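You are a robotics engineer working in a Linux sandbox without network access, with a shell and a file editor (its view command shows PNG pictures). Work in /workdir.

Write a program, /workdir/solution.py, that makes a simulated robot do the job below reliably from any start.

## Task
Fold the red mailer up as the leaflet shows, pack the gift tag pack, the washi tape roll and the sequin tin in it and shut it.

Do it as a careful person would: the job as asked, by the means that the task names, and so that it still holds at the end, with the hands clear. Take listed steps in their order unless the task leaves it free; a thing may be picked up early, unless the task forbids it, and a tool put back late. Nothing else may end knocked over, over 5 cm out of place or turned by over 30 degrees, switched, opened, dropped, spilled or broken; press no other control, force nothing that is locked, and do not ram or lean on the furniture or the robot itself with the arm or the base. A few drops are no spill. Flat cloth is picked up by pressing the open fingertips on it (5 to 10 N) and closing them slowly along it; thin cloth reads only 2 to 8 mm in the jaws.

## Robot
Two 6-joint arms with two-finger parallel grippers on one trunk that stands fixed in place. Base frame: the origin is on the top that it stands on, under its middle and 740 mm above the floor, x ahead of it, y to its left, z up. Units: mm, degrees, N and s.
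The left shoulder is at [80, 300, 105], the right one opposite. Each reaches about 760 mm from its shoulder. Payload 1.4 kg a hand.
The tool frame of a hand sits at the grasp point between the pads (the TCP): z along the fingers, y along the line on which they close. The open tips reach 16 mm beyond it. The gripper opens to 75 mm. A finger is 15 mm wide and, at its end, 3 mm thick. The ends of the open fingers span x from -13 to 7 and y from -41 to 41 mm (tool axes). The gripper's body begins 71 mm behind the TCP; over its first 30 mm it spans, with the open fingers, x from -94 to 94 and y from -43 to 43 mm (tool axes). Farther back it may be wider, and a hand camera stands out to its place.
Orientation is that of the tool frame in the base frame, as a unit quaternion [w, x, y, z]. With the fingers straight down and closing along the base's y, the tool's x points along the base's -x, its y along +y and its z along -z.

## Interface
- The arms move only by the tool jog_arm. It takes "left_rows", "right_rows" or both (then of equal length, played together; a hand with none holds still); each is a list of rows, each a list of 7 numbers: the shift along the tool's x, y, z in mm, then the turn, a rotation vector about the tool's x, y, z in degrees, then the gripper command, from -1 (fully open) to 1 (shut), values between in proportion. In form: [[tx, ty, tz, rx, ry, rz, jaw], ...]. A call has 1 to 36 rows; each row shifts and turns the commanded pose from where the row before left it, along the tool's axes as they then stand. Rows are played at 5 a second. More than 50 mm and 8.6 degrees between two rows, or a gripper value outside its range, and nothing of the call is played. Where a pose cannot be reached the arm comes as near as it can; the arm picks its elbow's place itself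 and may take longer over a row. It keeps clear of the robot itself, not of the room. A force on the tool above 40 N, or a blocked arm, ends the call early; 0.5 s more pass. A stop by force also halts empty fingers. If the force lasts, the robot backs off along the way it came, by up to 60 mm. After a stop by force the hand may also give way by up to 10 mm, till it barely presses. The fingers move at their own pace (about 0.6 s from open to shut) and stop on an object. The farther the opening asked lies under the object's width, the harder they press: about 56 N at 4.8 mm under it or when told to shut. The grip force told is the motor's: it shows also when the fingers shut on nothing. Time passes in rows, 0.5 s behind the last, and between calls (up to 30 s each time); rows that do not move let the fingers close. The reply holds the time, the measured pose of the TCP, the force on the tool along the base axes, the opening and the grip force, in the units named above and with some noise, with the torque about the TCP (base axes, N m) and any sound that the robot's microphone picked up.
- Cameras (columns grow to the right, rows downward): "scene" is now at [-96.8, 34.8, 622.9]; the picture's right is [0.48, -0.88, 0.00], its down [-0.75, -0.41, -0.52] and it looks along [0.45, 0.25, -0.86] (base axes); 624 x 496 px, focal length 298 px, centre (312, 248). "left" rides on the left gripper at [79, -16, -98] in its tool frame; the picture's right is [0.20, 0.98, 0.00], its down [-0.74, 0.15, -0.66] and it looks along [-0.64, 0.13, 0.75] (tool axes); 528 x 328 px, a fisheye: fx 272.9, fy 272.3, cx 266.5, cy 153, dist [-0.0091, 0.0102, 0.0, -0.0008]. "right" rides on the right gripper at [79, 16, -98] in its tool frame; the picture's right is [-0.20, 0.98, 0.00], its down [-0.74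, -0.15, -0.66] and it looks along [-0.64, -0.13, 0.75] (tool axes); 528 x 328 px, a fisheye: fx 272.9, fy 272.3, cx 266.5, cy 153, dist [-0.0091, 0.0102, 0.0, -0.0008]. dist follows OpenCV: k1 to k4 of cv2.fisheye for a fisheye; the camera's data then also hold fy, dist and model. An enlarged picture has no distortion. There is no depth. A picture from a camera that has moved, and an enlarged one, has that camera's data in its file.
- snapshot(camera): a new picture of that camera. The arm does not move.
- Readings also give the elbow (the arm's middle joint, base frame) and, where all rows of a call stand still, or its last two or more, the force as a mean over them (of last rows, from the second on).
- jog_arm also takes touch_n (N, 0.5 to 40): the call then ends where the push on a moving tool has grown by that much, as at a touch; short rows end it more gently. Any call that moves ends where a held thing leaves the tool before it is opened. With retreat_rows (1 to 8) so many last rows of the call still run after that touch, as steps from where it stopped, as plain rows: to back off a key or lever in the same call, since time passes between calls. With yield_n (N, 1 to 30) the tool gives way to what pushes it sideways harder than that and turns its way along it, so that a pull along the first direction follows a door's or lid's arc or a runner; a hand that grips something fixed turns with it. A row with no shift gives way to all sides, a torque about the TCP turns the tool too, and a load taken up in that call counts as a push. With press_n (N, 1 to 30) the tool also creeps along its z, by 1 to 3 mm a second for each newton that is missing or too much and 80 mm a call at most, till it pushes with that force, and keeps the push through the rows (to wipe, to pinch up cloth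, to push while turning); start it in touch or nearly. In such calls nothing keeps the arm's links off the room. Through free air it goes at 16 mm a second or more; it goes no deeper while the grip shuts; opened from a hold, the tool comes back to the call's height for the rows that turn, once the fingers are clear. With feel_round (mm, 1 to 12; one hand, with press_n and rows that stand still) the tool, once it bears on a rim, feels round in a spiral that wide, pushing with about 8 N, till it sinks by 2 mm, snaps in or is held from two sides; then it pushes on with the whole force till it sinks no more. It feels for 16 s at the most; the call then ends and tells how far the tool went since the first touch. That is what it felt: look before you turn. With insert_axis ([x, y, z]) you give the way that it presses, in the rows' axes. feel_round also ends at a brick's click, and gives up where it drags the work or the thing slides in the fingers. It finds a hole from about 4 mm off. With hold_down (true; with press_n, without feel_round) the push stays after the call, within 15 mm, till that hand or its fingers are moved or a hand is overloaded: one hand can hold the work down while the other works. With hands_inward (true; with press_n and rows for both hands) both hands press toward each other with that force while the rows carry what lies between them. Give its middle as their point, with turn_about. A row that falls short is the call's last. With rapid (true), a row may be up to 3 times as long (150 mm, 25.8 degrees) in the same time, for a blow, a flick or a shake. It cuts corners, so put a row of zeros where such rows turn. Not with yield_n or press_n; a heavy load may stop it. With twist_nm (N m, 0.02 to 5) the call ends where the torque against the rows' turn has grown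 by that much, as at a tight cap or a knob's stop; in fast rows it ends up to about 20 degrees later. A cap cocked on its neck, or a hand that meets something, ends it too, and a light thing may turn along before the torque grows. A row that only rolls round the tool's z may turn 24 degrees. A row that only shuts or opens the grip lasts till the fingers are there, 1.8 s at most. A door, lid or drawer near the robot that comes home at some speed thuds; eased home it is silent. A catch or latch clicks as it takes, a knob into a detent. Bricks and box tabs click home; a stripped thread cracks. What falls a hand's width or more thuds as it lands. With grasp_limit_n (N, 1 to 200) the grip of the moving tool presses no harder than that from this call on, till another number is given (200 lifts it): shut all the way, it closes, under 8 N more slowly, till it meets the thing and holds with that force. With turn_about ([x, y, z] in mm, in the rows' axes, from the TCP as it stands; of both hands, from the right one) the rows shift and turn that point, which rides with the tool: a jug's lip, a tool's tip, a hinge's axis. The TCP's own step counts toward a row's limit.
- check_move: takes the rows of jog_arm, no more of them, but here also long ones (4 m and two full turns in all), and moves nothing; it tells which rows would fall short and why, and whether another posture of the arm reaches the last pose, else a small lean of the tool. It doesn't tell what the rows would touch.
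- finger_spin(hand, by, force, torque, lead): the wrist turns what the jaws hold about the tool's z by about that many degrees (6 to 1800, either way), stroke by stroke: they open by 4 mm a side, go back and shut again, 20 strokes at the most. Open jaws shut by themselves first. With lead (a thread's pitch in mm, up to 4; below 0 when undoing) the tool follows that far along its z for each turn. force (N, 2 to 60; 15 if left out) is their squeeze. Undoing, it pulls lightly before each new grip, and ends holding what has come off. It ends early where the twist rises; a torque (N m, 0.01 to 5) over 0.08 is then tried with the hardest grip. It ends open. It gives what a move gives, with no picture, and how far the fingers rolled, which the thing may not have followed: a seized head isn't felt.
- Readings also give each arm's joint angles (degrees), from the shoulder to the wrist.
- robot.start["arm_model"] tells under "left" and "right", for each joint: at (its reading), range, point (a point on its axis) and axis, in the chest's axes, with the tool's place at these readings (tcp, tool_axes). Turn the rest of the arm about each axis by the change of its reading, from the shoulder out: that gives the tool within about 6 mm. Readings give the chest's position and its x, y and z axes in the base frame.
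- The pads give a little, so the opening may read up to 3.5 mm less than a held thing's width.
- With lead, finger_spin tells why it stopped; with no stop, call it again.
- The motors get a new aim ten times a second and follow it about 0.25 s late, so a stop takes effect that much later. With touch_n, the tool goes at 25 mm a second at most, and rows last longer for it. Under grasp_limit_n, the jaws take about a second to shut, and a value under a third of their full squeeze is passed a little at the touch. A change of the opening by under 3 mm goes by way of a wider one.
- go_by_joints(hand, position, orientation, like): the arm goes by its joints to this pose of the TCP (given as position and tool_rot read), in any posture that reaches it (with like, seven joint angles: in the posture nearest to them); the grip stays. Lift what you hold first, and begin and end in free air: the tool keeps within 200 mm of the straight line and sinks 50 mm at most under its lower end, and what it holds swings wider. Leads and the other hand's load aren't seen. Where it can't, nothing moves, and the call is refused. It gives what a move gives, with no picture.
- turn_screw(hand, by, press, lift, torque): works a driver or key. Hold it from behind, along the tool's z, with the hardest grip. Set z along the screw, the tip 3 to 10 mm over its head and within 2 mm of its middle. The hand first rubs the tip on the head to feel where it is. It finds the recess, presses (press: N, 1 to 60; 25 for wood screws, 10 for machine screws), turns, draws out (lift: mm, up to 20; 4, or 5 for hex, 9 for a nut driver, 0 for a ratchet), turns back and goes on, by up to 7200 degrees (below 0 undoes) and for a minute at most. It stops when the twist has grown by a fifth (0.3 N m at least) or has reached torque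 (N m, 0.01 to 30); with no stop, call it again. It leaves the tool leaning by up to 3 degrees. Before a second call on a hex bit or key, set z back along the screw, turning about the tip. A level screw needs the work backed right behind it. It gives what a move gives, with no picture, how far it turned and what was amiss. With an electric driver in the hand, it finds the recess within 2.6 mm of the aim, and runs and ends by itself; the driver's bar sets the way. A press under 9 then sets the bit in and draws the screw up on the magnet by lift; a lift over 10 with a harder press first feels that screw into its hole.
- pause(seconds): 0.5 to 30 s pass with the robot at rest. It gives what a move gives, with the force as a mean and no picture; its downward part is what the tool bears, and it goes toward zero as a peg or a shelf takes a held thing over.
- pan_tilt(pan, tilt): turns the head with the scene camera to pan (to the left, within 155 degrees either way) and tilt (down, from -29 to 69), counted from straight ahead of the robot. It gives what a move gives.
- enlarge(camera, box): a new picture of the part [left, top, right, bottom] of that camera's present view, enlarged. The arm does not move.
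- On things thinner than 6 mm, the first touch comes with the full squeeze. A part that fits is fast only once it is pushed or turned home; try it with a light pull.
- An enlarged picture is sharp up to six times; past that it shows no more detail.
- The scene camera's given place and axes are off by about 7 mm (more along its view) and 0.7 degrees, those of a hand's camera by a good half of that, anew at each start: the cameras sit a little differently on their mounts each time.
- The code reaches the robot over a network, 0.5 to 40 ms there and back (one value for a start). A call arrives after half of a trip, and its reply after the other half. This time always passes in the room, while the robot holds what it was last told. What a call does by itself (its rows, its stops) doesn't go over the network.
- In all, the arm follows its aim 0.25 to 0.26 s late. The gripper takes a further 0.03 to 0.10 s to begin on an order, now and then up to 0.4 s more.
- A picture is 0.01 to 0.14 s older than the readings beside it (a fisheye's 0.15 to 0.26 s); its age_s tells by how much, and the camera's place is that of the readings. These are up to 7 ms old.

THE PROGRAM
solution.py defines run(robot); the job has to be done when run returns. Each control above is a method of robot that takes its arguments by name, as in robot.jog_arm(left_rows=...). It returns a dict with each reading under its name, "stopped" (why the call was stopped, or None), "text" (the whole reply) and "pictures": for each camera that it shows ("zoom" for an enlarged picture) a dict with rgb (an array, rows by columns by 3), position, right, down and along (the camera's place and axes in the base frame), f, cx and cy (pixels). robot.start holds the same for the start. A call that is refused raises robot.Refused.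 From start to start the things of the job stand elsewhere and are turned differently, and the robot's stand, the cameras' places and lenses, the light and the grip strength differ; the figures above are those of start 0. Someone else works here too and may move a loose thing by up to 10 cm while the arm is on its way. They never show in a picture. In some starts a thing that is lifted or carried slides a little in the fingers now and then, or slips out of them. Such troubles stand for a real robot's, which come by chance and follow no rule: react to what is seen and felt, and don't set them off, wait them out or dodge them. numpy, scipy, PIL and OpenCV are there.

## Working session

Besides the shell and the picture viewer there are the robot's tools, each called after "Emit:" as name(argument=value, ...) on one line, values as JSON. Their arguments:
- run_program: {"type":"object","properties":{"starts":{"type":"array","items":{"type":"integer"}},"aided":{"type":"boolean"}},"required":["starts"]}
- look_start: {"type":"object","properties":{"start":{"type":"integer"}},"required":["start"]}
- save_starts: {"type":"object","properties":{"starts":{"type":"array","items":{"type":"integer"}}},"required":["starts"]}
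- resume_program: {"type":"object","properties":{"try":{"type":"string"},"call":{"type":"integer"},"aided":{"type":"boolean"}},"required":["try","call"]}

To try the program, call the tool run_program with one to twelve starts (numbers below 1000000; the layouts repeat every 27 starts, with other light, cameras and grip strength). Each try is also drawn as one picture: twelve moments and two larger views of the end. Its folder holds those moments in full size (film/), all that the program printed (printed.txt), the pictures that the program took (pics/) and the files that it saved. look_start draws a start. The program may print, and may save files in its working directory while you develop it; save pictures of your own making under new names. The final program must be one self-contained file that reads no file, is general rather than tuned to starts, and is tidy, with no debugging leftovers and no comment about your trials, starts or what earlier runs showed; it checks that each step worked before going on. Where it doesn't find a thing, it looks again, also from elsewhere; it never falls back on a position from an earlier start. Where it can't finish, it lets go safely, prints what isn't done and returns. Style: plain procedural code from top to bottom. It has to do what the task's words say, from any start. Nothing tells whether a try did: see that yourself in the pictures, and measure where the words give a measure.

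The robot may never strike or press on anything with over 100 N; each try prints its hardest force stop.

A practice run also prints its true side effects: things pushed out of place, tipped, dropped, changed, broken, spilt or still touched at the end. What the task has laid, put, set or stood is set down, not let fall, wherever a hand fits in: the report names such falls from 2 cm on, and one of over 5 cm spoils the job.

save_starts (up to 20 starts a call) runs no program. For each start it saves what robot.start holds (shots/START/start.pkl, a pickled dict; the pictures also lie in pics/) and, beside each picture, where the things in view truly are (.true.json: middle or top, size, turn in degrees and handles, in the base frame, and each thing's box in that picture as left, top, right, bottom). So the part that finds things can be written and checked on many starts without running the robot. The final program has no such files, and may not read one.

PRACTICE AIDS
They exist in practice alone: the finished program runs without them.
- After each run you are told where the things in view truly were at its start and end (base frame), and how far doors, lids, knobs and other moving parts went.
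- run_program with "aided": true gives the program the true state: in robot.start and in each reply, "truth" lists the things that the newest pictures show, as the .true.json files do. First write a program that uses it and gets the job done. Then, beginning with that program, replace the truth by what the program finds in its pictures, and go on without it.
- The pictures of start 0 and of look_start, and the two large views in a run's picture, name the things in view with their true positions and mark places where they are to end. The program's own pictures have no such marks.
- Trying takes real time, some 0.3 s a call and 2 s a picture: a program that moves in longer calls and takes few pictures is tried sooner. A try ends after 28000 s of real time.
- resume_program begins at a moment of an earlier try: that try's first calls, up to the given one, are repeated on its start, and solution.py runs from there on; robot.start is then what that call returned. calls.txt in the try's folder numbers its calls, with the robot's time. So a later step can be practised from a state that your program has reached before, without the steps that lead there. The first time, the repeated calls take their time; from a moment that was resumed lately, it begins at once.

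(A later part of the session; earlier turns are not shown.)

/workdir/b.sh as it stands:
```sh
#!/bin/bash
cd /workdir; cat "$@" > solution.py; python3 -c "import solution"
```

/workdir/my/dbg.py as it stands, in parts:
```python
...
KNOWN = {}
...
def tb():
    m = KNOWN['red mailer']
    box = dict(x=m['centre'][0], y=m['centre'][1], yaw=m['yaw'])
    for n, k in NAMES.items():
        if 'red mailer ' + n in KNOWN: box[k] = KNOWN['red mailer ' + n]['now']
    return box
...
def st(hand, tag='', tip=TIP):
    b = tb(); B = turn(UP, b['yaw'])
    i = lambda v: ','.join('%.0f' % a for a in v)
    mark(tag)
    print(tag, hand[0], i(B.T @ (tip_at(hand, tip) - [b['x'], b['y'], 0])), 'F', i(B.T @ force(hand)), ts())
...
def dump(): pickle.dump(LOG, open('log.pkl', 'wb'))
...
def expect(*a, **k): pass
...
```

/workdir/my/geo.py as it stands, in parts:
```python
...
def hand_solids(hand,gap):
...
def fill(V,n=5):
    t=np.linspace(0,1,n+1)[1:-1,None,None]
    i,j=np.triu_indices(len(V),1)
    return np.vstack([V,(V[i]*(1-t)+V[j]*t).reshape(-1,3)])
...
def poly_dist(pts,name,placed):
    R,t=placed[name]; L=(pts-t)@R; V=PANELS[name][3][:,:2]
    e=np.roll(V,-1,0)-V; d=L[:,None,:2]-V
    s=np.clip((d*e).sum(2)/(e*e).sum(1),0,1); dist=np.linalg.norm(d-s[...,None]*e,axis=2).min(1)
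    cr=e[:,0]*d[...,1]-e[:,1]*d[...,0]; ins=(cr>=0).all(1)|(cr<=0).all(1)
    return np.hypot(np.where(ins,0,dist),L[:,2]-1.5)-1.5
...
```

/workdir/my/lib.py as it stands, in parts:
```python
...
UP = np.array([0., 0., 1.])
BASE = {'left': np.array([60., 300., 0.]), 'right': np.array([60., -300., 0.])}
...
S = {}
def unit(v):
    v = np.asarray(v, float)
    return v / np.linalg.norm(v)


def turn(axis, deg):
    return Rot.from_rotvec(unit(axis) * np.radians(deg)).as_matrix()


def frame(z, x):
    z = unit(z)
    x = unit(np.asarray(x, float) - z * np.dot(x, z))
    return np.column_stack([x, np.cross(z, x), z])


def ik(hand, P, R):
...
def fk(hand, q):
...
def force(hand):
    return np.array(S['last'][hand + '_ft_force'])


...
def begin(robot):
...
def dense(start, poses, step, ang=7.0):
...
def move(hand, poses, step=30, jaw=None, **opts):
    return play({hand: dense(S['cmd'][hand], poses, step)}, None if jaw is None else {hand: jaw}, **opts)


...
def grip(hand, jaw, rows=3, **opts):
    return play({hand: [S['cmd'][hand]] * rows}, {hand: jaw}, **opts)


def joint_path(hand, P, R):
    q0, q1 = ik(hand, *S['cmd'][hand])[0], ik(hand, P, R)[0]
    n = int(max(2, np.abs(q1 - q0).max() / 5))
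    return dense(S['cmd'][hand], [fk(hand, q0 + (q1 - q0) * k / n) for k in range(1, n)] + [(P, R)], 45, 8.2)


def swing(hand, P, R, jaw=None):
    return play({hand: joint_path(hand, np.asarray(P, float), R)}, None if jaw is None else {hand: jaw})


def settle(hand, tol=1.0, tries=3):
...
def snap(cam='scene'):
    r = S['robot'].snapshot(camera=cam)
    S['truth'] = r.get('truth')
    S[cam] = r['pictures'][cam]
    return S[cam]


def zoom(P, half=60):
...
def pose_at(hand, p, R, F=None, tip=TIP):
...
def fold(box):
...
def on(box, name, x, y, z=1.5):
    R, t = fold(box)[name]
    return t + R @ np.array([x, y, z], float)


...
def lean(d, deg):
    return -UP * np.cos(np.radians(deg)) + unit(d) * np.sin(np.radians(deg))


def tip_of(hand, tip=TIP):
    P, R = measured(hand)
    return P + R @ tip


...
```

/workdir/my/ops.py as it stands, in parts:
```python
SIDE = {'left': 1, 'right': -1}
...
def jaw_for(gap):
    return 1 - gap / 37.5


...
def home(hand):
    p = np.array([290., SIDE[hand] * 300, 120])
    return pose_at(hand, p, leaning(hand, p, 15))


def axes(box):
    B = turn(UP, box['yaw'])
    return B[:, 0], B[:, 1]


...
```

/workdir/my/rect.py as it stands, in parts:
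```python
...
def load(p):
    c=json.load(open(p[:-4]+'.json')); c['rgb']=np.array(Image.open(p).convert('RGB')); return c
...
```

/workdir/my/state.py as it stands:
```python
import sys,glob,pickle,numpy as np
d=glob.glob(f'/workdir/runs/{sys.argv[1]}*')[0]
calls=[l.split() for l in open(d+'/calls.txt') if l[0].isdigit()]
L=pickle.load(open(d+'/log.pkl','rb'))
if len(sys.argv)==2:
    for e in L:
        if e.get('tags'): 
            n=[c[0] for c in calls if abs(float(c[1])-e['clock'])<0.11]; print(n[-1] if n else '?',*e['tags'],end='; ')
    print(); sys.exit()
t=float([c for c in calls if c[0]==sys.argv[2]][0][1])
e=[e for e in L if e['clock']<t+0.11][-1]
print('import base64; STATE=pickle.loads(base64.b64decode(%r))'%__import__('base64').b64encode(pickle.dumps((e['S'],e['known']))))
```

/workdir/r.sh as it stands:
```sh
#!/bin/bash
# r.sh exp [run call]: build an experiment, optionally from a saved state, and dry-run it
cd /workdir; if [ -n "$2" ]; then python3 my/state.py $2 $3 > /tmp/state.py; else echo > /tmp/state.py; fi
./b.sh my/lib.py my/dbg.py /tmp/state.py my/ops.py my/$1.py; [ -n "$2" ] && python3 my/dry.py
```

```bash
cd /workdir && cat my/dry.py my/geo.py my/mo.py && ls runs/058_start0 runs/058_start0/film runs/058_start0/pics | head -100 && tail -5 runs/058_start0/calls.txt && cat my/e13.py my/e12.py
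```

```text
import sys,pickle,json;sys.path.insert(0,'/workdir/my');sys.path.insert(0,'/workdir')
import geo,numpy as np
import solution as M
from scipy.spatial.transform import Rotation as Rot
if M.STATE: M.KNOWN.update(M.STATE[1])
box=eval(sys.argv[1]) if len(sys.argv)>1 else M.tb()
raw=M.pose_at; seen=set()
def warn(k,msg):
    if k not in seen: seen.add(k); print('!!',msg)
def where():
    f=sys._getframe(); 
    while f and f.f_code.co_name not in('run',): f=f.f_back
    return f.f_lineno if f else 0
def pose_at(hand,p,R,F=None,tip=M.TIP):
    if F is not None:
        q,sl=M.ik(hand,*raw(hand,p,R,F,tip))
        if sl<1: warn(('L',where(),hand),f'line {where()} loaded {hand} q={np.round(q)} slack {sl:.0f}')
    return raw(hand,p,R,None,tip)
M.pose_at=pose_at
class Mock:
    Refused=RuntimeError
    def __init__(s):
        s.pose={h:(np.array([397.,sg*295,115]),np.diag([-1.,1,-1])) for h,sg in(('left',1),('right',-1))}; s.gap={h:75 for h in s.pose}; s.rows=0; s.calls=0
        if M.STATE: s.pose=dict(M.STATE[0]['cmd']); s.gap={h:37.5*(1-j) for h,j in M.STATE[0]['jaw'].items()}
        for k in [k for k in (M.STATE[0] if M.STATE else []) if k[0]=='held' and M.STATE[0][k]]: s.pose[k[1]]=M.STATE[0]['cmd'][k[1]]=raw(k[1],*M.STATE[0][k])
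        s.start=s.reply()
    def reply(s):
        r={'stopped':None,'text':'','pictures':{k:dict(rgb=np.zeros((496,624,3),'u1'),position=np.array([-97,0,620.]),right=np.array([0,-1.,0]),down=np.array([-.86,0,-.5]),along=np.array([.5,0,-.86]),f=298,cx=312,cy=248) for k in('scene','zoom','left','right')}}
        for h,(P,R) in s.pose.items():
            x,y,z,w=Rot.from_matrix(R).as_quat()
            r.update({h+'_position':P,h+'_tool_rot':[w,x,y,z],h+'_ft_force':[0,0,0.],h+'_wrist_torque':[0,0,0.],h+'_width':s.gap[h],h+'_finger_force':0})
        r['truth']=[dict(name='red mailer',centre=[box['x'],box['y'],2],yaw=box['yaw'],tilt=0)]+[dict(name='red mailer '+n,now=box.get(k,0)) for n,k in M.NAMES.items()]
        return r
    def jog_arm(s,**k):
        rows={h:k[h+'_rows'] for h in s.pose if h+'_rows' in k}; s.calls+=1
        for i in range(len(list(rows.values())[0])):
            s.rows+=1
            for h in rows:
                r=rows[h][i]; P,R=s.pose[h]; s.pose[h]=P+R@r[:3],R@Rot.from_rotvec(r[3:6],degrees=True).as_matrix(); s.gap[h]=37.5*(1-r[6])
                if np.linalg.norm(r[:3])>50 or np.linalg.norm(r[3:6])>8.6: warn(('row',where()),f'line {where()} row too long')
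                P,R=s.pose[h]
                for n,V in geo.hand_solids(h,s.gap[h]).items():
                    z=(P+V@R.T)[:,2].min()
                    if z<(5 if not n.startswith('fing') else -8): warn((n,where(),h),f'line {where()} {h} {n} z={z:.0f}')
            n,d=geo.selfclear(s.pose)
            if d<8: warn((n,where()),f'line {where()} self {n} {d}')
        return s.reply()
    def __getattr__(s,n): return lambda **k:s.reply()
rob=Mock()
def expect(show=False,tag='',**k):
    for n,v in k.items(): box[eval(n.replace('_p',"',1)").replace('_m',"',-1)").replace('fe',"('front ear").replace('be',"('back ear").replace('outer',"('outer").replace('inner',"('inner").replace('top',"('top").replace('wing',"('wing")) if n[-2:] in('_p','_m') else n]=v
    M.note(rob.reply())
    geo.report(rob.pose,rob.gap,box,tag=tag)
    if show: IMS.append(geo.draw(rob.pose,rob.gap,box))
IMS=[]; M.DRY=True
M.expect=expect; M.st=lambda *a,**k:None; M.dump=lambda:None
M.run(rob); print('calls',rob.calls,'rows',rob.rows)
if IMS: geo.show(IMS)
import sys;sys.path.insert(0,'/workdir/my')
from lib import *
from PIL import Image
def hand_solids(hand,gap):
    out={}
    for s in (1,-1):
        g=gap/2
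        out['fing%+d'%s]=np.array([(x,s*(g+t*k),z) for x,z,t in [(5,15,2.5),(-7,15,2.5),(5,-15,7),(-37,-15,7),(5,-70,24),(-95,-70,24),(-95,-57,20)] for k in (0,1)],float)
    bx=lambda a,b:np.array([(x,y,z) for x in (a[0],b[0]) for y in (a[1],b[1]) for z in (a[2],b[2])],float)
    out['rack']=bx((-95,-gap/2-32,-85),(5,gap/2+32,-68))
    out['body']=bx((-95,-47,-100),(5,47,-72))
    t=np.linspace(0,2*np.pi,9)[:-1]
    out['motor']=np.array([(-44+31*np.cos(a),31*np.sin(a),z) for a in t for z in (-100,-195)])
    cy=-16 if hand=='left' else 16
    out['cam']=np.array([(79+a,cy+b,-98+c) for a,c in [(17,0),(-17,0),(0,17),(0,-17)] for b in (-13,13)],float)
    out['stalk']=np.array([(x,y+b,z+c) for x,y,z in [(-15,0,-118),(70,cy,-100)] for b in (-5,5) for c in (-5,5)],float)
    return out
def fill(V,n=5):
    t=np.linspace(0,1,n+1)[1:-1,None,None]
    i,j=np.triu_indices(len(V),1)
    return np.vstack([V,(V[i]*(1-t)+V[j]*t).reshape(-1,3)])
def links(hand,P,R):
    az,sh,el,wr,side,roll=np.radians(ik(hand,P,R)[0])
    r=np.array([np.cos(az),np.sin(az),0]); along=lambda a:r*np.sin(a)+UP*np.cos(a)
    s=BASE[hand]+20*r+105*UP; e=s+264*along(sh); j=e+252.2*along(sh+el-np.radians(13.76)); w=j+74*along(sh+el+wr)
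    x0=along(sh+el+wr+np.pi/2)
    cam=P+R@[79,-16 if hand=='left' else 16,-98]
    return dict(base=(BASE[hand],BASE[hand]+105*UP,45),upper=(s,e,35),fore=(e,j,35),wrist=(j,w,35),m5=(w,w-55*x0,30),motor=(w,w+80*R[:,2],32),body=(P+R@[-75,0,-72],P+R@[-15,0,-72],45),fing=(P+R@[-30,0,-50],P+R@[0,0,10],20),cam=(cam,cam,18),stalk=(P+R@[-20,0,-118],cam,6))
def segd(a,b):
    t=np.linspace(0,1,12)[:,None]; A=a[0]+(a[1]-a[0])*t; d=b[1]-b[0]
    s=np.clip((A-b[0])@d/max(d@d,1e-9),0,1)[:,None]
    return np.linalg.norm(A-b[0]-s*d,axis=1).min()-a[2]-b[2]
POLE=(np.array([-10,0,0.]),np.array([-70,0,600.]),25)
def poly_dist(pts,name,placed):
    R,t=placed[name]; L=(pts-t)@R; V=PANELS[name][3][:,:2]
    e=np.roll(V,-1,0)-V; d=L[:,None,:2]-V
    s=np.clip((d*e).sum(2)/(e*e).sum(1),0,1); dist=np.linalg.norm(d-s[...,None]*e,axis=2).min(1)
    cr=e[:,0]*d[...,1]-e[:,1]*d[...,0]; ins=(cr>=0).all(1)|(cr<=0).all(1)
    return np.hypot(np.where(ins,0,dist),L[:,2]-1.5)-1.5
def selfclear(poses):
    L={h:links(h,*poses[h]) for h in poses}; c={}
    for h in L:
        for a in ['body','fing','cam','motor','stalk']:
            for b in ['base','upper']: c[h[0]+'.'+a+'-'+b]=segd(L[h][a],L[h][b])
        for a in L[h]: c[h[0]+'.'+a+'-pole']=segd(L[h][a],POLE)
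    if len(L)==2:
        for a in L['left']:
            for b in L['right']: c['l.'+a+'-r.'+b]=segd(L['left'][a],L['right'][b])
    k=min(c,key=c.get); return k,round(c[k])
def report(poses,gaps,box=None,lim=12,tag=''):
    out=[tag]
    for h,(P,R) in poses.items():
        q,sl=ik(h,P,R); out.append(f'{h[0]} q={np.round(q).astype(int)} sl={sl:.0f}')
        pts={k:P+fill(V,8)@R.T for k,V in hand_solids(h,gaps[h]).items()}
        for k,(a,b,r) in links(h,P,R).items():
            if k in('fore','wrist','m5'): pts[k]=(np.linspace(a,b,12)[:,None]+r*np.vstack([np.eye(3),-np.eye(3)])).reshape(-1,3)
        near=[f'{k}/table {p[:,2].min():.0f}' for k,p in pts.items() if p[:,2].min()<lim and not k.startswith('fing')]
        if box:
            pl=fold(box)
            for k,p in pts.items():
                for n in PANELS:
                    d=poly_dist(p,n,pl).min()
                    if d<lim and (pl[n][0][2,2]<0.999 or not k.startswith('fing')): near.append(f"{k}/{n if isinstance(n,str) else n[0]+'%+d'%n[1]} {d:.0f}")
        out.append(', '.join(near))
    out.append('self %s %d'%selfclear(poses)); print(' | '.join(out))
def draw(poses,gaps,box,views=((60,25),(150,25),(90,89)),scale=0.9,size=(440,400),centre=None):
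    from scipy.spatial import ConvexHull
    ims=[]; C=np.array([box['x'],box['y'],70.]) if centre is None else centre
    polys=[]
    pl=fold(box)
    for n,(R,t) in pl.items():
        V=PANELS[n][3]@R.T+t; m=V.mean(0)
        for a,b in zip(V,np.roll(V,-1,0)):
            ab=(a+b)/2
            for tri in ([m,(m+a)/2,(m+ab)/2],[m,(m+b)/2,(m+ab)/2],[(m+a)/2,a,ab,(m+ab)/2],[(m+b)/2,b,ab,(m+ab)/2]): polys.append((np.array(tri),(230,70,60),R[:,2]))
    for h,(P,R) in poses.items():
        so=[P+V@R.T for V in hand_solids(h,gaps[h]).values()]
        for k,(a,b,r) in links(h,P,R).items():
            if k in('base','upper','fore','wrist','m5'): so.append((np.array([a,b])[:,None]+0.8*r*np.vstack([np.eye(3),-np.eye(3)])).reshape(-1,3))
        for V in so:
            H=ConvexHull(V,qhull_options='QJ')
            for s,e in zip(H.simplices,H.equations): polys.append((V[s],(110,140,230) if h=='left' else (110,200,120),e[:3]))
    for az,el in views:
        v=turn(UP,az)@np.array([np.cos(np.radians(el)),0,np.sin(np.radians(el))]); r=unit(np.cross(UP,v)); u=np.cross(v,r)
        im=np.full((size[1],size[0],3),245,'u1'); zb=np.full(size[::-1],-1e9)
        for V,col,n in polys:
            p=np.stack([size[0]/2+scale*(V-C)@r,size[1]/2-scale*(V-C)@u],1); dep=(V-C)@v
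            x0,y0=np.maximum(np.floor(p.min(0)).astype(int),0); x1,y1=np.minimum(np.ceil(p.max(0)).astype(int)+1,size)
            if x1<=x0 or y1<=y0 or abs(n@v)<0.02: continue
            m=np.zeros((y1-y0,x1-x0),'u1'); cv2.fillConvexPoly(m,np.round((p-[x0,y0])*16).astype('i4'),1,shift=4)
            Y,X=np.mgrid[y0:y1,x0:x1]; d=dep[0]-((X-p[0,0])*(n@r)-(Y-p[0,1])*(n@u))/scale/(n@v)
            k=(m>0)&(d>zb[y0:y1,x0:x1]); zb[y0:y1,x0:x1][k]=d[k]; im[y0:y1,x0:x1][k]=np.array(col)*(0.45+0.55*abs(n@unit(v+0.6*UP+0.3*r)))
        ims.append(im)
    return np.hstack(ims)
def show(ims): Image.fromarray(np.vstack(ims)).save('/workdir/my/o.png')
import sys,glob,numpy as np,cv2,os
from PIL import Image
run=sorted(glob.glob('/workdir/runs/*'))[-1] if sys.argv[1]=='l' else sorted(glob.glob(f'/workdir/runs/{sys.argv[1]}*'))[0]
pat=sys.argv[2]; cols=int(sys.argv[3]); sc=float(sys.argv[4])
fs=sorted(f for p in pat.split(',') for f in glob.glob(f'{run}/pics/*{p}.png'))
if len(sys.argv)>5: fs=eval('fs['+sys.argv[5]+']') if ':' in sys.argv[5] else [fs[int(i)] for i in sys.argv[5].split(',')]
W,H=int(624*sc),int(496*sc)
ims=[]
for f in fs:
    im=np.array(Image.open(f).convert('RGB')); k=min(W/im.shape[1],H/im.shape[0])
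    im=cv2.resize(im,(int(im.shape[1]*k),int(im.shape[0]*k)),interpolation=cv2.INTER_AREA)
    im=(255*(im/255.)**0.8).astype('u1')
    o=np.zeros((H,W,3),'u1');o[:im.shape[0],:im.shape[1]]=im
    cv2.putText(o,os.path.basename(f)[:-4],(3,14),0,.45,(0,255,255),1); ims.append(o)
while len(ims)%cols: ims.append(np.zeros((H,W,3),'u1'))
Image.fromarray(np.vstack([np.hstack(ims[i:i+cols]) for i in range(0,len(ims),cols)])).save('/workdir/my/o.png'); print(run,len(fs))
runs/058_start0:
calls.txt
film
film.png
log.pkl
pics
printed.txt
solution.py

runs/058_start0/film:
00_292s.png
01_309s.png
02_309s.png
03_330s.png
04_347s.png
05_350s.png
06_369s.png
07_370s.png
08_385s.png
09_412s.png
10_431s.png
11_431s.png

runs/058_start0/pics:
249_zoom.json
249_zoom.png
250_scene.json
250_scene.png
255_scene.json
255_scene.png
264_scene.json
264_scene.png
275_scene.json
275_scene.png
286_scene.json
286_scene.png
292_scene.json
292_scene.png
297_scene.json
297_scene.png
321_scene.json
321_scene.png
322_zoom.json
322_zoom.png
268 425.8 s jog_arm
269 426.9 s jog_arm
270 430.6 s jog_arm
271 430.6 s snapshot
272 430.6 s enlarge
def run(robot):
    begin(robot); snap(); b=tb()
    W='right' if b['yaw']<=90 else 'left'
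    raise_front(b,W); snap()
    take_wall(tb(),W,0); snap()
    carry(W,tb(),(270,115*SIDE[W],90+90*SIDE[W]))
    grip(W,jaw_for(75)); back_off(W,60); snap(); st(W,'opt3'); expect(0,'',front=40)
    raise_back(tb(),OTHER[W])
    swing(OTHER[W],*home(OTHER[W])); unpress(W,15); back_off(W,80); snap(); st(W,'end')
    dump()
def run(robot):
    begin(robot); head(5,60)
    play({h: joint_path(h,*home(h)) for h in BASE}); snap()
    for k in range(3):
        b=tb(); goal=np.array([np.clip(b['x']+10,215,255),10])
        if np.hypot(b['x']-goal[0],b['y']-goal[1])<40: break
        slide(b,goal); expect(0,'slid',x=goal[0],y=goal[1]); snap()
    swing('left',*home('left')); snap(); b=tb(); st('left','F')
    W='right' if b['yaw']<=90 else 'left'
    raise_front(b,W)
    carry(W,tb(),(270,115*SIDE[W],90+90*SIDE[W]))
    grip(W,jaw_for(75)); back_off(W,60); snap(); st(W,'opt3'); expect(0,'',front=40)
    raise_back(tb(),OTHER[W])
    swing(OTHER[W],*home(OTHER[W])); unpress(W,15); back_off(W,80); snap(); st(W,'end')
    dump()
```

View /workdir/start0/pics/000_scene.png

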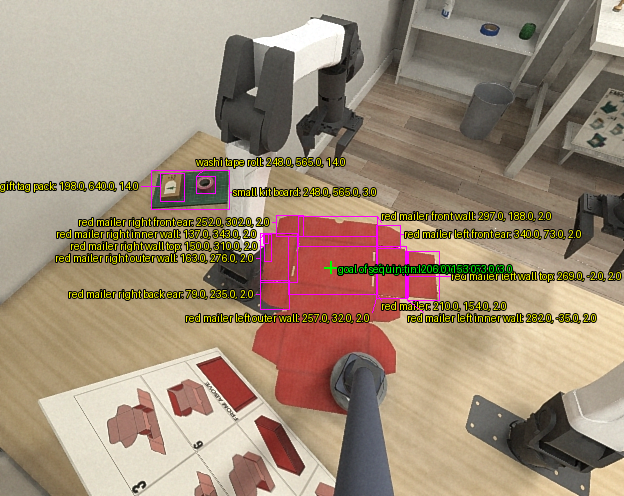

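View /workdir/my/leaf.png

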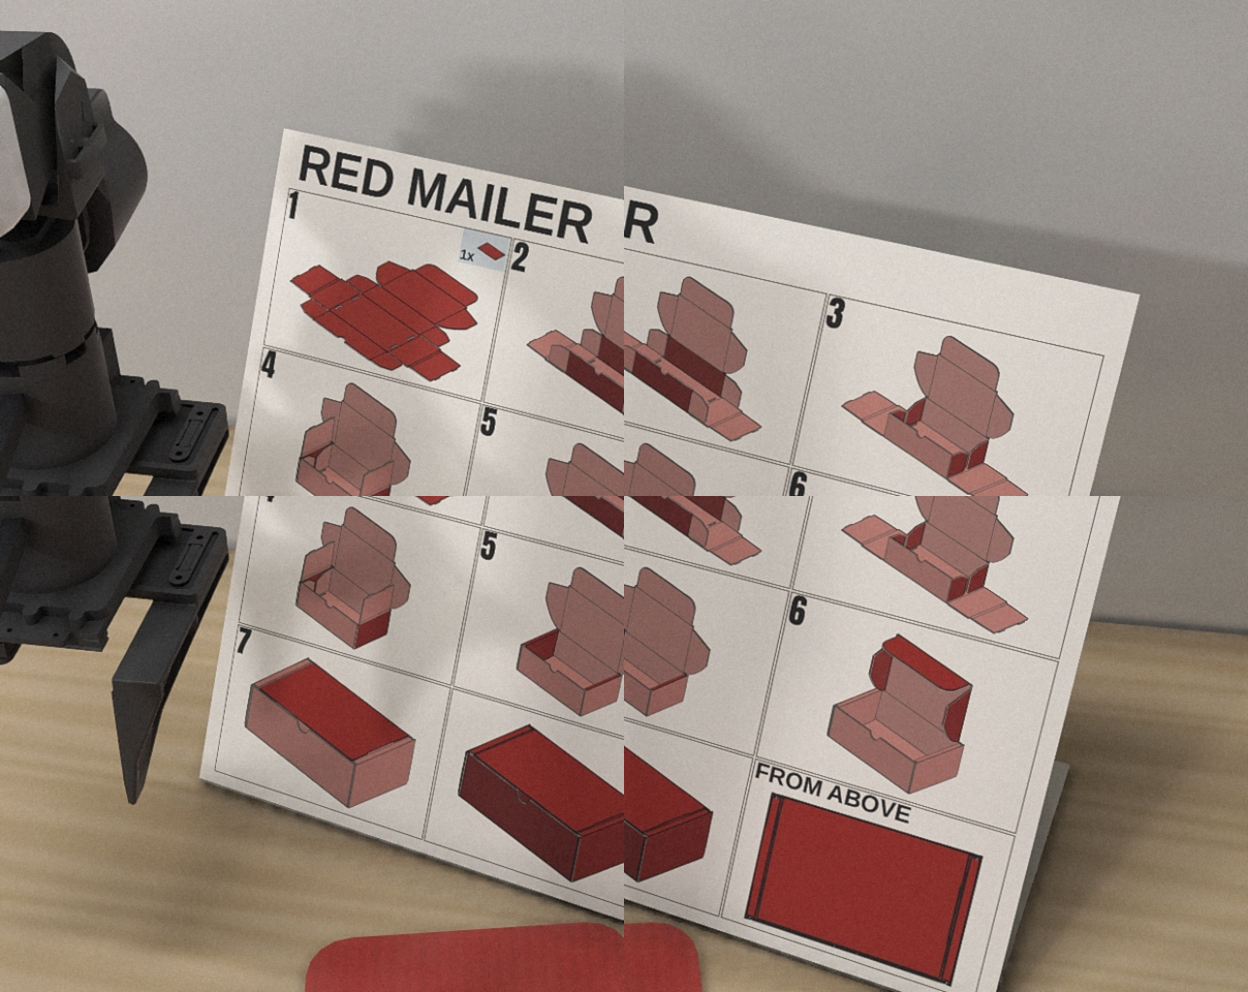

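View /workdir/runs/058_start0/pics/322_zoom.png

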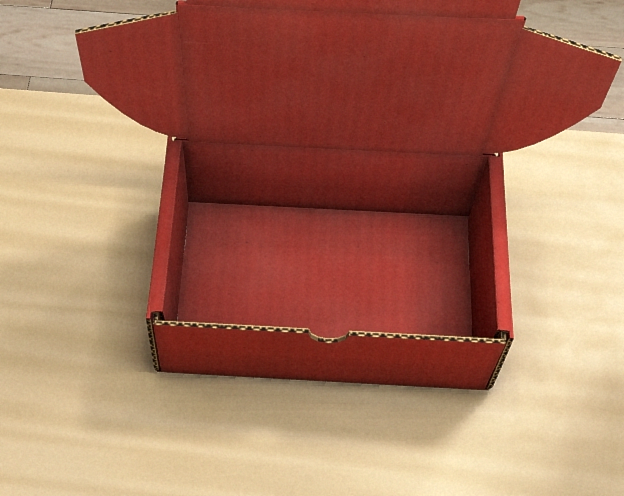

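```bash
cd /workdir && python3 - <<'E'
import json,glob
for s in range(27):
    t=json.load(open(glob.glob(f'shots/{s}/pics/*scene.true.json')[0]))
    t=t if isinstance(t,list) else t.get('things',t)
    o=[]
    for e in t:
        if e['name'] in('gift tag pack','washi tape roll','sequin tin','small kit board','red mailer') or 'leaflet' in e['name']:
            o.append('%s(%d,%d,%d)'%(e['name'][:4],e['centre'][0],e['centre'][1],e.get('yaw',0)))
    print(s,' '.join(o))
t=json.load(open(glob.glob(f'shots/0/pics/*scene.true.json')[0]))
for e in t:
    if 'mailer ' not in e['name'] or 'lid' in e['name']: print(e)
E
```

```text
0 red (210,154,111) gift(198,640,37) wash(248,565,34) sequ(299,491,34) smal(248,565,34)
1 red (278,143,99) gift(236,537,-76) wash(147,520,-79) sequ(59,502,-79)
2 red (231,154,89) gift(265,661,-44) wash(199,600,-47) sequ(133,538,-47)
3 red (182,140,92) gift(15,564,92) wash(105,562,89) sequ(195,560,89)
4 red (290,143,64) gift(172,461,-135) wash(112,528,-138) sequ(52,595,-138)
5 red (252,156,66) gift(185,480,-161) wash(161,567,-164) sequ(137,654,-164)
6 red (210,149,104) gift(-16,666,34) wash(30,589,31) sequ(76,512,31)
7 red (127,131,-86) gift(245,-294,92) wash(335,-295,89) sequ(425,-296,89) smal(335,-295,89) mail(573,134,-99)
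8 red (148,90,-77) gift(390,-248,-66) wash(306,-280,-69) sequ(222,-312,-69) smal(306,-280,-69) mail(568,105,-105)
9 red (240,153,60) gift(138,610,-33) wash(85,537,-36) sequ(32,464,-36)
10 red (248,168,57) gift(176,598,60) wash(252,550,57) sequ(328,501,57) smal(252,550,57)
11 red (241,203,123) gift(106,645,-24) wash(65,565,-27) sequ(24,485,-27)
12 red (140,-163,-30) gift(418,-184,35) wash(465,-260,32) sequ(513,-337,32) smal(465,-260,32) mail(490,124,-48)
13 red (238,126,123) gift(3,486,107) wash(91,508,104) sequ(178,530,104)
14 red (245,110,120) gift(182,619,5) wash(186,529,2) sequ(189,439,2) smal(186,529,2)
15 red (305,146,103) gift(156,425,172) wash(174,513,169) sequ(191,602,169)
16 red (312,201,103) gift(-1,624,86) wash(88,612,83) sequ(178,601,83)
17 red (291,175,115) gift(59,684,35) wash(106,608,32) sequ(154,532,32)
18 red (223,161,72) gift(165,505,151) wash(213,582,148) sequ(260,658,148) smal(213,582,148)
19 red (276,162,63) gift(25,689,39) wash(78,616,36) sequ(130,543,36)
20 red (348,259,93) gift(171,591,-84) wash(81,587,-87) sequ(-9,582,-87)
21 red (237,156,100) gift(182,481,160) wash(217,564,157) sequ(252,647,157)
22 red (305,182,116) gift(425,554,-115) wash(345,596,-118) sequ(265,638,-118) smal(345,596,-118) mail(-141,314,86)
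23 red (293,93,53) gift(212,393,168) wash(235,480,165) sequ(258,567,165) smal(235,480,165)
24 red (267,164,66) gift(141,684,-7) wash(125,596,-10) sequ(109,507,-10)
25 red (260,184,114) gift(113,477,167) wash(137,564,164) sequ(162,651,164)
26 red (212,82,102) gift(173,612,-42) wash(109,549,-45) sequ(45,486,-45)Traceback (most recent call last):
  File "<stdin>", line 12, in <module>
TypeError: string indices must be integers, not 'str'
```

```bash
cd /workdir && cat > my/packsearch.py <<'E'
import sys;sys.path.insert(0,'/workdir/my')
from geo import *
box=dict(x=280,y=0,yaw=270,front=90,back=90)
for s in (1,-1):
    box.update({('front ear',s):90,('back ear',s):90,('outer',s):90,('top',s):90,('inner',s):90})
pl=fold(box); B=turn(UP,270); C=np.array([280,0,0.])
names=['front','back','lid','tuck']+[(n,s) for n in('wing','inner','top','outer') for s in(1,-1)]
so=hand_solids('left',60); pts=np.vstack([fill(V,6) for V in so.values()])
def pose(x,y,yaw,tilt):
    d=B@turn(UP,yaw)@[1,0,0]
    R=frame(lean(d,tilt),-d); return C+B@[x,y,6]-R@[0,0,12*0+15]+B@turn(UP,yaw)@[4*np.sin(np.radians(tilt)),0,0],R
def clear(x,y,yaw,tilt):
    P,R=pose(x,y,yaw,tilt); p=P+pts@R.T
    q,sl=ik('left',P,R)
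    if sl<3: return -9
    return min(poly_dist(p,n,pl).min() for n in names)
for y in (24,16,8,0,-8,-16,-24):
    row=[]
    for x in (-48,-36,-24,0,24,36,48):
        c=max((clear(x,y,a,t),a,t) for a in (-45,-30,-15,0,15,30,45,60,75,90) for t in (0,10,20,30,38))
        row.append('%3.0f(%3d,%2d)'%c)
    print(y,' '.join(row))
E
time python3 my/packsearch.py
```

```text
24  -1(  0, 0)   0( 90,38)   3( 90,38)   3( 90,38)   3( 90,38)   0( 90,38)  -1(  0, 0)
16  -1( 45,20)   0( 90,38)   4( 90,38)  11( 90,38)   4( 90,38)   0( 90,38)  -1( 75,38)
8  -1( 30, 0)   4( 90,30)   4( 90,38)  14( 90,38)   4( 90,38)   4( 90,30)  -1( 75,38)
0  -1(-30,10)   4( 90,30)   9( 90,30)  12( 90,30)   9( 90,30)   4( 90,30)  -1(  0, 0)
-8   5(  0,10)   5(  0,10)   9( 90,30)  12( 90,30)   9( 90,30)   4(  0,20)   3(  0,20)
-16  -1( 15,10)   5( 90,20)  10( 90,20)  10( 90,20)  10( 90,20)   5( 90,20)  -1( 75,38)
-24  -1(  0,30)   5( 90,20)  10( 90,20)  10( 90,20)  10( 90,20)   5( 90,20)  -1(  0,30)
real	0m28.173s
user	0m26.367s
sys	0m1.579s
```

```bash
cd /workdir && python3 - <<'E'
import json,glob,pickle
t=json.load(open(glob.glob(f'shots/0/pics/*scene.true.json')[0]))
print(type(t), t.keys() if isinstance(t,dict) else '')
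for e in (t['things'] if isinstance(t,dict) else t):
    if 'mailer ' not in e['name'] or 'lid' in e['name']: print(e)
print({k:v for k,v in t.items() if k!='things'})
E
cat >> my/ops.py <<'E'


def inside(box, x, y, z):
    return on(box, 'floor', x, y, z)


def pick(hand, centre, yaw, tilt):
    p = np.r_[centre[:2], 9.]
    out = unit((p - BASE[hand]) * [1, 1, 0])
    ways = [turn(UP, a) @ out for a in range(-90, 91, 15)] if yaw is None else [turn(UP, yaw + a)[:, 0] for a in (0, 180)]

    def merit(R):
        P = pose_at(hand, p, R)[0]
        camera = P + R @ [79, 0, -98] - BASE[hand]
        return min(ik(hand, P, R)[1], ik(hand, P + 60 * UP, R)[1], (np.hypot(*camera[:2]) - 85) / 2, 15) + 2 * R[:, 2] @ out

    R = max((frame(lean(d, t), -d) for d in ways for t in (tilt, tilt - 10)), key=merit)
    swing(hand, *pose_at(hand, p + 60 * UP, R), jaw=-1)
    move(hand, [pose_at(hand, p + 22 * UP, R)])
    settle(hand, tries=1)
    move(hand, [pose_at(hand, p - 4 * UP, R)], step=7)
    print('down', tip_of(hand), force(hand))
    move(hand, [pose_at(hand, np.r_[p[:2], tip_of(hand)[2] + 3], R)])
    r = grip(hand, 1, 5, grasp_limit_n=20)
    print('gripped', tip_of(hand), r[hand + '_width'], r[hand + '_finger_force'])
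    move(hand, [pose_at(hand, p + 32 * UP, R)], step=15)
    return S['last'][hand + '_width']


def placing(box, hand, x, y, z, tilt):
    ey = axes(box)[1]
    return pose_at(hand, inside(box, -SIDE[hand] * x, y, z), frame(lean(ey, tilt), -ey))


def place(box, hand, x, y, tilt, width):
    at = lambda x, z: placing(box, hand, x, y, z, tilt)
    swing(hand, *at(165, 42))
    expect(0, 'beside')
    move(hand, [at(150, 90), at(x, 90)])
    settle(hand, tries=1)
    expect(0, 'above')
    move(hand, [at(x, 30)], step=15)
    settle(hand, tries=1); st(hand, 'low')
    move(hand, [at(x, 3)], step=6)
    st(hand, 'down')
    grip(hand, jaw_for(width + 10), grasp_limit_n=200)
    expect(0, 'open')
    move(hand, [at(x, 32)], step=10)


def nudge(box, hand, x):
    at = lambda y, z, tilt: placing(box, hand, x, y, z, tilt)
    move(hand, [at(-38, 32, 10)], step=10, jaw=jaw_for(20))
    settle(hand, tries=1)
    move(hand, [at(-38, 9, 10)], step=8)
    st(hand, 'before'); expect(0, 'before')
    move(hand, [at(-20, 9, 22), at(8, 9, 36)], step=8)
    st(hand, 'nudged'); expect(0, 'nudged')
    move(hand, [at(0, 12, 33), at(0, 32, 33)], step=10)


def withdraw(box, hand):
    P, R = S['cmd'][hand]
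    move(hand, [(P + 62 * UP - 15 * axes(box)[1], R), placing(box, hand, 165, -20, 100, 20)])
E
cat > my/e19.py <<'E'
def item(n):
    b = tb(); k = KNOWN[n]; B = turn(UP, b['yaw'])
    print('  ', n, B.T @ (np.array(k['centre']) - [b['x'], b['y'], 0]), k.get('yaw'), k.get('tilt'))
def run(robot):
    begin(robot); snap()
    for n, x, y, tilt in [('gift tag pack', 32, -8, 26), ('washi tape roll', -28, -2, 30), ('sequin tin', -30, -24, 18)]:
        k = KNOWN[n]
        w = pick('left', k['centre'], k['yaw'] if 'pack' in n else None, tilt)
        expect(0, 'picked')
        place(tb(), 'left', x, y, tilt, 50 if DRY else w + 2)
        if 'tape' in n: nudge(tb(), 'left', x)
        withdraw(tb(), 'left'); snap(); item(n)
    swing('left', *home('left')); snap(); st('left', 'packed'); zoom(inside(tb(), 0, 0, 60), 80)
    for n in ['gift tag pack', 'washi tape roll', 'sequin tin']: item(n)
    dump()
E
sed -i 's/^def swing(hand, P, R, jaw=None):/def swing(hand, P, R, jaw=None):/' my/lib.py
python3 - <<'E'
import re
s=open('/workdir/my/lib.py').read()
s=s.replace("""    return dense(S['cmd'][hand], [fk(hand, q0 + (q1 - q0) * k / n) for k in range(1, n)] + [(P, R)], 45, 8.2)""","""    lowest = min(P[2], S['cmd'][hand][0][2])
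    between = [fk(hand, q0 + (q1 - q0) * k / n) for k in range(1, n)]
    return dense(S['cmd'][hand], [(np.r_[p[:2], max(p[2], lowest)], Q) for p, Q in between] + [(P, R)], 45, 8.2)""")
open('/workdir/my/lib.py','w').write(s)
E
./r.sh e19 058 272
```

```text
<class 'dict'> dict_keys(['time_s', 'things'])
{'name': 'red mailer', 'centre': [210.0, 154.0, 2.0], 'size': [196.0, 123.0, 3.0], 'yaw': 111.0, 'tilt': 0, 'foot_top_z': [0.0, 3.0], 'box': [288, 236, 377, 294]}
{'name': 'gift tag pack', 'centre': [198.0, 640.0, 14.0], 'size': [80.0, 50.0, 16.0], 'yaw': 37.0, 'tilt': 0, 'foot_top_z': [6.0, 22.0], 'box': [160, 173, 184, 201]}
{'name': 'washi tape roll', 'centre': [248.0, 565.0, 14.0], 'size': [46.0, 45.0, 16.0], 'yaw': 34.0, 'tilt': 0, 'foot_top_z': [6.0, 22.0], 'box': [196, 176, 215, 193]}
{'name': 'sequin tin', 'centre': [299.0, 491.0, 14.0], 'size': [50.0, 50.0, 16.0], 'yaw': 34.0, 'tilt': 0, 'foot_top_z': [6.0, 22.0]}
{'name': 'small kit board', 'centre': [248.0, 565.0, 3.0], 'size': [120.0, 280.0, 6.0], 'yaw': 34.0, 'tilt': 0, 'foot_top_z': [0.0, 6.0], 'box': [151, 170, 229, 209]}
{'time_s': 0.0}
down [198. 640.   5.] [0. 0. 0.]
gripped [198. 640.   8.] 0.0 0
picked | l q=[ 72  10 111  37 -14  32] sl=51 |  | r q=[  0 -15 114  65   0   0] sl=23 |  | self r.cam-upper 74
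beside | l q=[-40 -15 134  41  17 -39] sl=41 | fing-1/wing-1 11 | r q=[  0 -15 114  65   0   0] sl=23 |  | self r.cam-upper 74
above | l q=[-58   7 102  57  22 -57] sl=31 | fing+1/tuck 8, fing-1/tuck 8 | r q=[  0 -15 114  65   0   0] sl=23 |  | self r.cam-upper 74
open | l q=[-58  12 116  38  22 -57] sl=50 | fing+1/lid 12, fing+1/front ear-1 11, fing+1/top-1 7, fing+1/inner-1 7, fing-1/lid 12, rack/front ear-1 10, rack/outer-1 8, rack/top-1 6, rack/inner-1 6 | r q=[  0 -15 114  65   0   0] sl=23 |  | self r.cam-upper 74
   gift tag pack [-645.5  -61.5   14. ] 37.0 0
down [248. 565.   5.] [0. 0. 0.]
gripped [248. 565.   8.] 0.0 0
picked | l q=[ 55  -5 128  27   0   0] sl=47 |  | r q=[  0 -15 114  65   0   0] sl=23 |  | self r.cam-upper 74
beside | l q=[-41 -17 137  38  20 -39] sl=38 |  | r q=[  0 -15 114  65   0   0] sl=23 |  | self r.cam-upper 74
above | l q=[-63  18  89  59  27 -62] sl=29 | fing+1/tuck 9, fing-1/tuck 9 | r q=[  0 -15 114  65   0   0] sl=23 |  | self r.cam-upper 74
open | l q=[-63  23 103  41  27 -62] sl=47 | fing-1/top+1 10, fing-1/inner+1 10, rack/front ear+1 8, rack/outer+1 9, rack/top+1 3, rack/inner+1 3 | r q=[  0 -15 114  65   0   0] sl=23 |  | self r.cam-upper 74
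before | l q=[-59  26  94  55   9 -61] sl=33 | fing+1/front 9, fing-1/front 9 | r q=[  0 -15 114  65   0   0] sl=23 |  | self r.cam-upper 74
nudged | l q=[-64  21 105  37  33 -62] sl=51 |  | r q=[  0 -15 114  65   0   0] sl=23 |  | self r.cam-upper 74
   washi tape roll [-568.8  -14.2   14. ] 34.0 0
down [299. 491.   5.] [0. 0. 0.]
gripped [299. 491.   8.] 0.0 0
picked | l q=[ 39   1 119  42   0   0] sl=46 |  | r q=[  0 -15 114  65   0   0] sl=23 |  | self r.cam-upper 74
beside | l q=[-38 -12 131  48  12 -39] sl=40 |  | r q=[  0 -15 114  65   0   0] sl=23 |  | self r.cam-upper 74
above | l q=[-61  22  82  68  16 -62] sl=20 | fing+1/lid 10, fing+1/tuck 10, fing-1/lid 10, fing-1/tuck 10 | r q=[  0 -15 114  65   0   0] sl=23 |  | self r.cam-upper 74
open | l q=[-61  25  98  49  16 -62] sl=39 | fing-1/top+1 10, fing-1/inner+1 10, rack/top+1 11, rack/inner+1 11 | r q=[  0 -15 114  65   0   0] sl=23 |  | self r.cam-upper 74
   sequin tin [-493.1   34.2   14. ] 34.0 0
   gift tag pack [-645.5  -61.5   14. ] 37.0 0
   washi tape roll [-568.8  -14.2   14. ] 34.0 0
   sequin tin [-493.1   34.2   14. ] 34.0 0
calls 44 rows 266
```

```bash
cd /workdir && sed -i "s/\[('gift tag pack', 32, -8, 26), ('washi tape roll', -28, -2, 30), ('sequin tin', -30, -24, 18)\]/[('gift tag pack', 30, -10, 24), ('washi tape roll', -27, -9, 24), ('sequin tin', -29, -25, 17)]/" my/e19.py && sed -i 's/at(-38, 32, 10)/at(-42, 32, 7)/; s/at(-38, 9, 10)/at(-42, 9, 7)/' my/ops.py && ./r.sh e19 058 272 | grep -v '^ \|^down\|^grip' | cut -c1-200
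```

```text
picked | l q=[ 71  11 109  40 -13  32] sl=48 |  | r q=[  0 -15 114  65   0   0] sl=23 |  | self r.cam-upper 74
beside | l q=[-39 -14 133  43  16 -39] sl=42 | fing-1/wing-1 9 | r q=[  0 -15 114  65   0   0] sl=23 |  | self r.cam-upper 74
above | l q=[-57   8 100  59  20 -57] sl=29 | fing+1/lid 10, fing+1/tuck 6, fing-1/lid 10, fing-1/tuck 6, rack/tuck 10, body/tuck 12 | r q=[  0 -15 114  65   0   0] sl=23 |  | self r.cam-upper 74
open | l q=[-57  13 115  39  20 -57] sl=49 | fing+1/lid 10, fing+1/top-1 9, fing+1/inner-1 9, fing-1/lid 10, rack/front ear-1 12, rack/outer-1 10, rack/top-1 7, rack/inner-1 7 | r q=[  0 -15 114  65  
picked | l q=[ 55   0 122  34   0   0] sl=53 |  | r q=[  0 -15 114  65   0   0] sl=23 |  | self r.cam-upper 74
beside | l q=[-39 -14 133  43  15 -38] sl=42 | fing-1/wing-1 8, rack/wing-1 11 | r q=[  0 -15 114  65   0   0] sl=23 |  | self r.cam-upper 74
above | l q=[-62  20  85  63  21 -61] sl=25 | fing+1/lid 9, fing+1/tuck 5, fing-1/lid 9, fing-1/tuck 5, rack/tuck 9, body/tuck 11 | r q=[  0 -15 114  65   0   0] sl=23 |  | self r.cam-upper 74
open | l q=[-62  24 100  45  21 -61] sl=43 | fing+1/lid 9, fing-1/lid 9, rack/top+1 8, rack/inner+1 8 | r q=[  0 -15 114  65   0   0] sl=23 |  | self r.cam-upper 74
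before | l q=[-59  27  93  56   6 -60] sl=32 | fing+1/front 8, fing-1/front 8 | r q=[  0 -15 114  65   0   0] sl=23 |  | self r.cam-upper 74
nudged | l q=[-64  21 106  37  33 -62] sl=51 |  | r q=[  0 -15 114  65   0   0] sl=23 |  | self r.cam-upper 74
picked | l q=[ 39   2 118  43   0   0] sl=45 |  | r q=[  0 -15 114  65   0   0] sl=23 |  | self r.cam-upper 74
beside | l q=[-38 -12 130  48  11 -39] sl=40 |  | r q=[  0 -15 114  65   0   0] sl=23 |  | self r.cam-upper 74
above | l q=[-61  22  82  68  15 -62] sl=20 | fing+1/lid 9, fing+1/tuck 9, fing-1/lid 9, fing-1/tuck 9, rack/tuck 12 | r q=[  0 -15 114  65   0   0] sl=23 |  | self r.cam-upper 74
open | l q=[-61  25  97  49  15 -62] sl=39 | fing-1/top+1 11, fing-1/inner+1 11, rack/top+1 11, rack/inner+1 11 | r q=[  0 -15 114  65   0   0] sl=23 |  | self r.cam-upper 74
calls 44 rows 265
```

Emit:
resume_program(try="058_start0", call=272, aided=true)

```text
start 0: the program ran to its end; ended at 524 s after 60 calls; force stops 0; side effects: parcel washi was dropped, not set down; washi tape roll was let fall 7 cm into its place; picture: runs/059_start0/film.png
truly, at the start (base frame, mm): red mailer middle [210.0, 154.0, 2.0], turned 111.0 degrees; gift tag pack middle [198.0, 640.0, 14.0], turned 37.0 degrees; red mailer inside top [206.0, 153.0, 3.0], turned 111.0 degrees; washi tape roll middle [248.0, 565.0, 14.0], turned 34.0 degrees; sequin tin middle [299.0, 491.0, 14.0], turned 34.0 degrees; red mailer right front ear middle [252.0, 302.0, 2.0], turned to -0.0 degrees (shut 90.0, open 0.0); red mailer front wall middle [297.0, 188.0, 2.0], turned to 0.0 degrees (shut 90.0, open 0.0); red mailer left front ear middle [340.0, 73.0, 2.0], turned to -0.0 degrees (shut 90.0, open 0.0); red mailer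 right outer wall middle [163.0, 276.0, 2.0], turned to 0.0 degrees (shut 90.0, open 0.0); red mailer right wall top middle [150.0, 310.0, 2.0], turned to 0.0 degrees (shut 90.0, open 0.0); red mailer right inner wall middle [137.0, 343.0, 2.0], turned to 0.0 degrees (shut 90.0, open 0.0); red mailer left inner wall middle [282.0, -35.0, 2.0], turned to 0.0 degrees (shut 90.0, open 0.0); red mailer left outer wall middle [257.0, 32.0, 2.0], turned to 0.0 degrees (shut 90.0, open 0.0); small kit board middle [248.0, 565.0, 3.0], turned 34.0 degrees; red mailer left wall top middle [269.0, -2.0, 2.0], turned to 0.0 degrees (shut 90.0, open 0.0); red mailer right back ear middle [79.0, 235.0, 2.0], turned to 0.0 degrees (shut 90.0, open 0.0)
truly, at the end (base frame, mm): red mailer middle [282.0, -54.0, 2.0], turned -95.0 degrees; gift tag pack middle [288.0, 5.0, 11.0], turned -7.0 degrees; red mailer inside top [286.0, -55.0, 3.0], turned -95.0 degrees; washi tape roll middle [283.0, 123.0, 8.0], turned -28.0 degrees; sequin tin middle [258.0, -65.0, 11.0], turned -9.0 degrees; red mailer right lid wing middle [328.0, -170.0, 127.0], turned to 1.0 degrees (shut 90.0, open 0.0); red mailer right wall top middle [273.0, -149.0, 67.0], turned to 80.5 degrees (shut 90.0, open 0.0); red mailer right outer wall middle [273.0, -153.0, 34.0], turned to 89.6 degrees (shut 90.0, open 0.0); red mailer right back ear middle [307.0, -152.0, 32.0], turned to 89.6 degrees (shut 90.0, open 0.0); red mailer right inner wall middle [274.0, -145.0, 36.0], turned to 98.8 degrees (shut 90.0, open 0.0); red mailer right front ear middle [236.0, -146.0, 36.0], turned to 89.7 degrees (shut 90.0, open 0.0); red mailer lid middle [339.0, -60.0, 126.0], turned to 2.8 degrees (shut 90.0, open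 0.0); red mailer left lid wing middle [348.0, 51.0, 127.0], turned to 1.4 degrees (shut 90.0, open 0.0); red mailer tuck flap middle [334.0, -59.0, 215.0], turned to -1.3 degrees (shut 90.0, open 0.0); red mailer left wall top middle [291.0, 40.0, 67.0], turned to 81.6 degrees (shut 90.0, open 0.0); red mailer back wall middle [343.0, -60.0, 34.0], turned to 90.7 degrees (shut 90.0, open 0.0)
truly, parts that move: red mailer right front ear turns from 90 (shut) to 0 (open) degrees: -0 at the start, -0 to 89.7 on the way, 89.7 at the end; red mailer front wall turns from 90 (shut) to 0 (open) degrees: 0 at the start, 0 to 91 on the way, 83.7 at the end; red mailer left front ear turns from 90 (shut) to 0 (open) degrees: -0 at the start, -0.2 to 160.9 on the way, 89.8 at the end; red mailer right outer wall turns from 90 (shut) to 0 (open) degrees: 0 at the start, 0 to 89.7 on the way, 89.6 at the end; red mailer right wall top turns from 90 (shut) to 0 (open) degrees: 0 at the start, 0 to 80.5 on the way, 80.5 at the end; red mailer right inner wall turns from 90 (shut) to 0 (open) degrees: 0 at the start, 0 to 98.9 on the way, 98.8 at the end; red mailer left inner wall turns from 90 (shut) to 0 (open) degrees: 0 at the start, 0 to 111.3 on the way, 97.7 at the end; red mailer left outer wall turns from 90 (shut) to 0 (open) degrees: 0 at the start, 0 to 90.4 on the way, 89.6 at the end
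down [197.8 641.4  12.9] [-0.5 -0.5  5.9]
gripped [197.7 640.8  13.1] 49.1 16.5
low l -52,-4,30 F 0,1,0 (274,-27,-90) F87 B91 L2 T-1 fe+90 be+90 o+90 t+80 i+99 fe-90 be-90 o-90 t-82 i-98
down l -44,-2,10 F -1,-1,6 (270,-20,-93) F87 B91 L2 T-1 fe+90 be+90 o+90 t+80 i+99 fe-90 be-90 o-90 t-82 i-98
   gift tag pack [-42.7  -4.7  11. ] 1.0 0
down [247.5 566.6  11.4] [-1.  -1.1  6.6]
gripped [247.3 566.7  11.8] 45.0 16.3
low l 5,-3,28 F 0,0,1 (262,-35,-95) F87 B91 L2 T-1 fe+90 be+90 o+90 t+80 i+99 fe-90 be-90 w-1 o-90 t-82 i-98
down l 10,-4,10 F -1,-2,7 (262,-35,-95) F87 B91 L2 T-1 fe+90 be+90 o+90 t+80 i+99 fe-90 be-90 w-1 o-90 t-82 i-98
before l 28,-38,25 F 1,1,10 (258,-35,-96) F87 B91 L2 T-1 fe+90 be+90 o+90 t+80 i+99 fe-90 be-90 w-1 o-90 t-82 i-98
nudged l 30,-23,20 F 1,-1,6 (290,-40,-94) F84 B91 L2 T-1 fe+90 be+90 o+90 t+80 i+99 fe-90 be-90 w-1 o-90 t-82 i-98
   washi tape roll [-161.   -18.1   93. ] -29.0 11
down [299.8 492.5   9.5] [0.4 0.4 7. ]
gripped [299.  492.2   9.8] 48.6 16.7
low l 13,-23,28 F 1,-0,0 (282,-54,-95) F84 B91 L3 T-1 fe+90 be+90 o+90 t+80 i+99 fe-90 be-90 w-1 o-90 t-82 i-98
down l 14,-22,10 F 1,-0,6 (282,-54,-95) F84 B91 L3 T-1 fe+90 be+90 o+90 t+80 i+99 fe-90 be-90 w-1 o-90 t-82 i-98
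   sequin tin [ 13.  -22.9  11. ] -9.0 0
packed l -353,-19,118 F 0,1,1 (282,-54,-95) F84 B91 L3 T-1 fe+90 be+90 o+90 t+80 i+99 fe-90 be-90 w-1 o-90 t-82 i-98
   gift tag pack [-59.3   0.8  11. ] -7.0 0
   washi tape roll [-176.4  -14.4    8. ] -28.0 0
   sequin tin [ 13.  -22.9  11. ] -9.0 0
```

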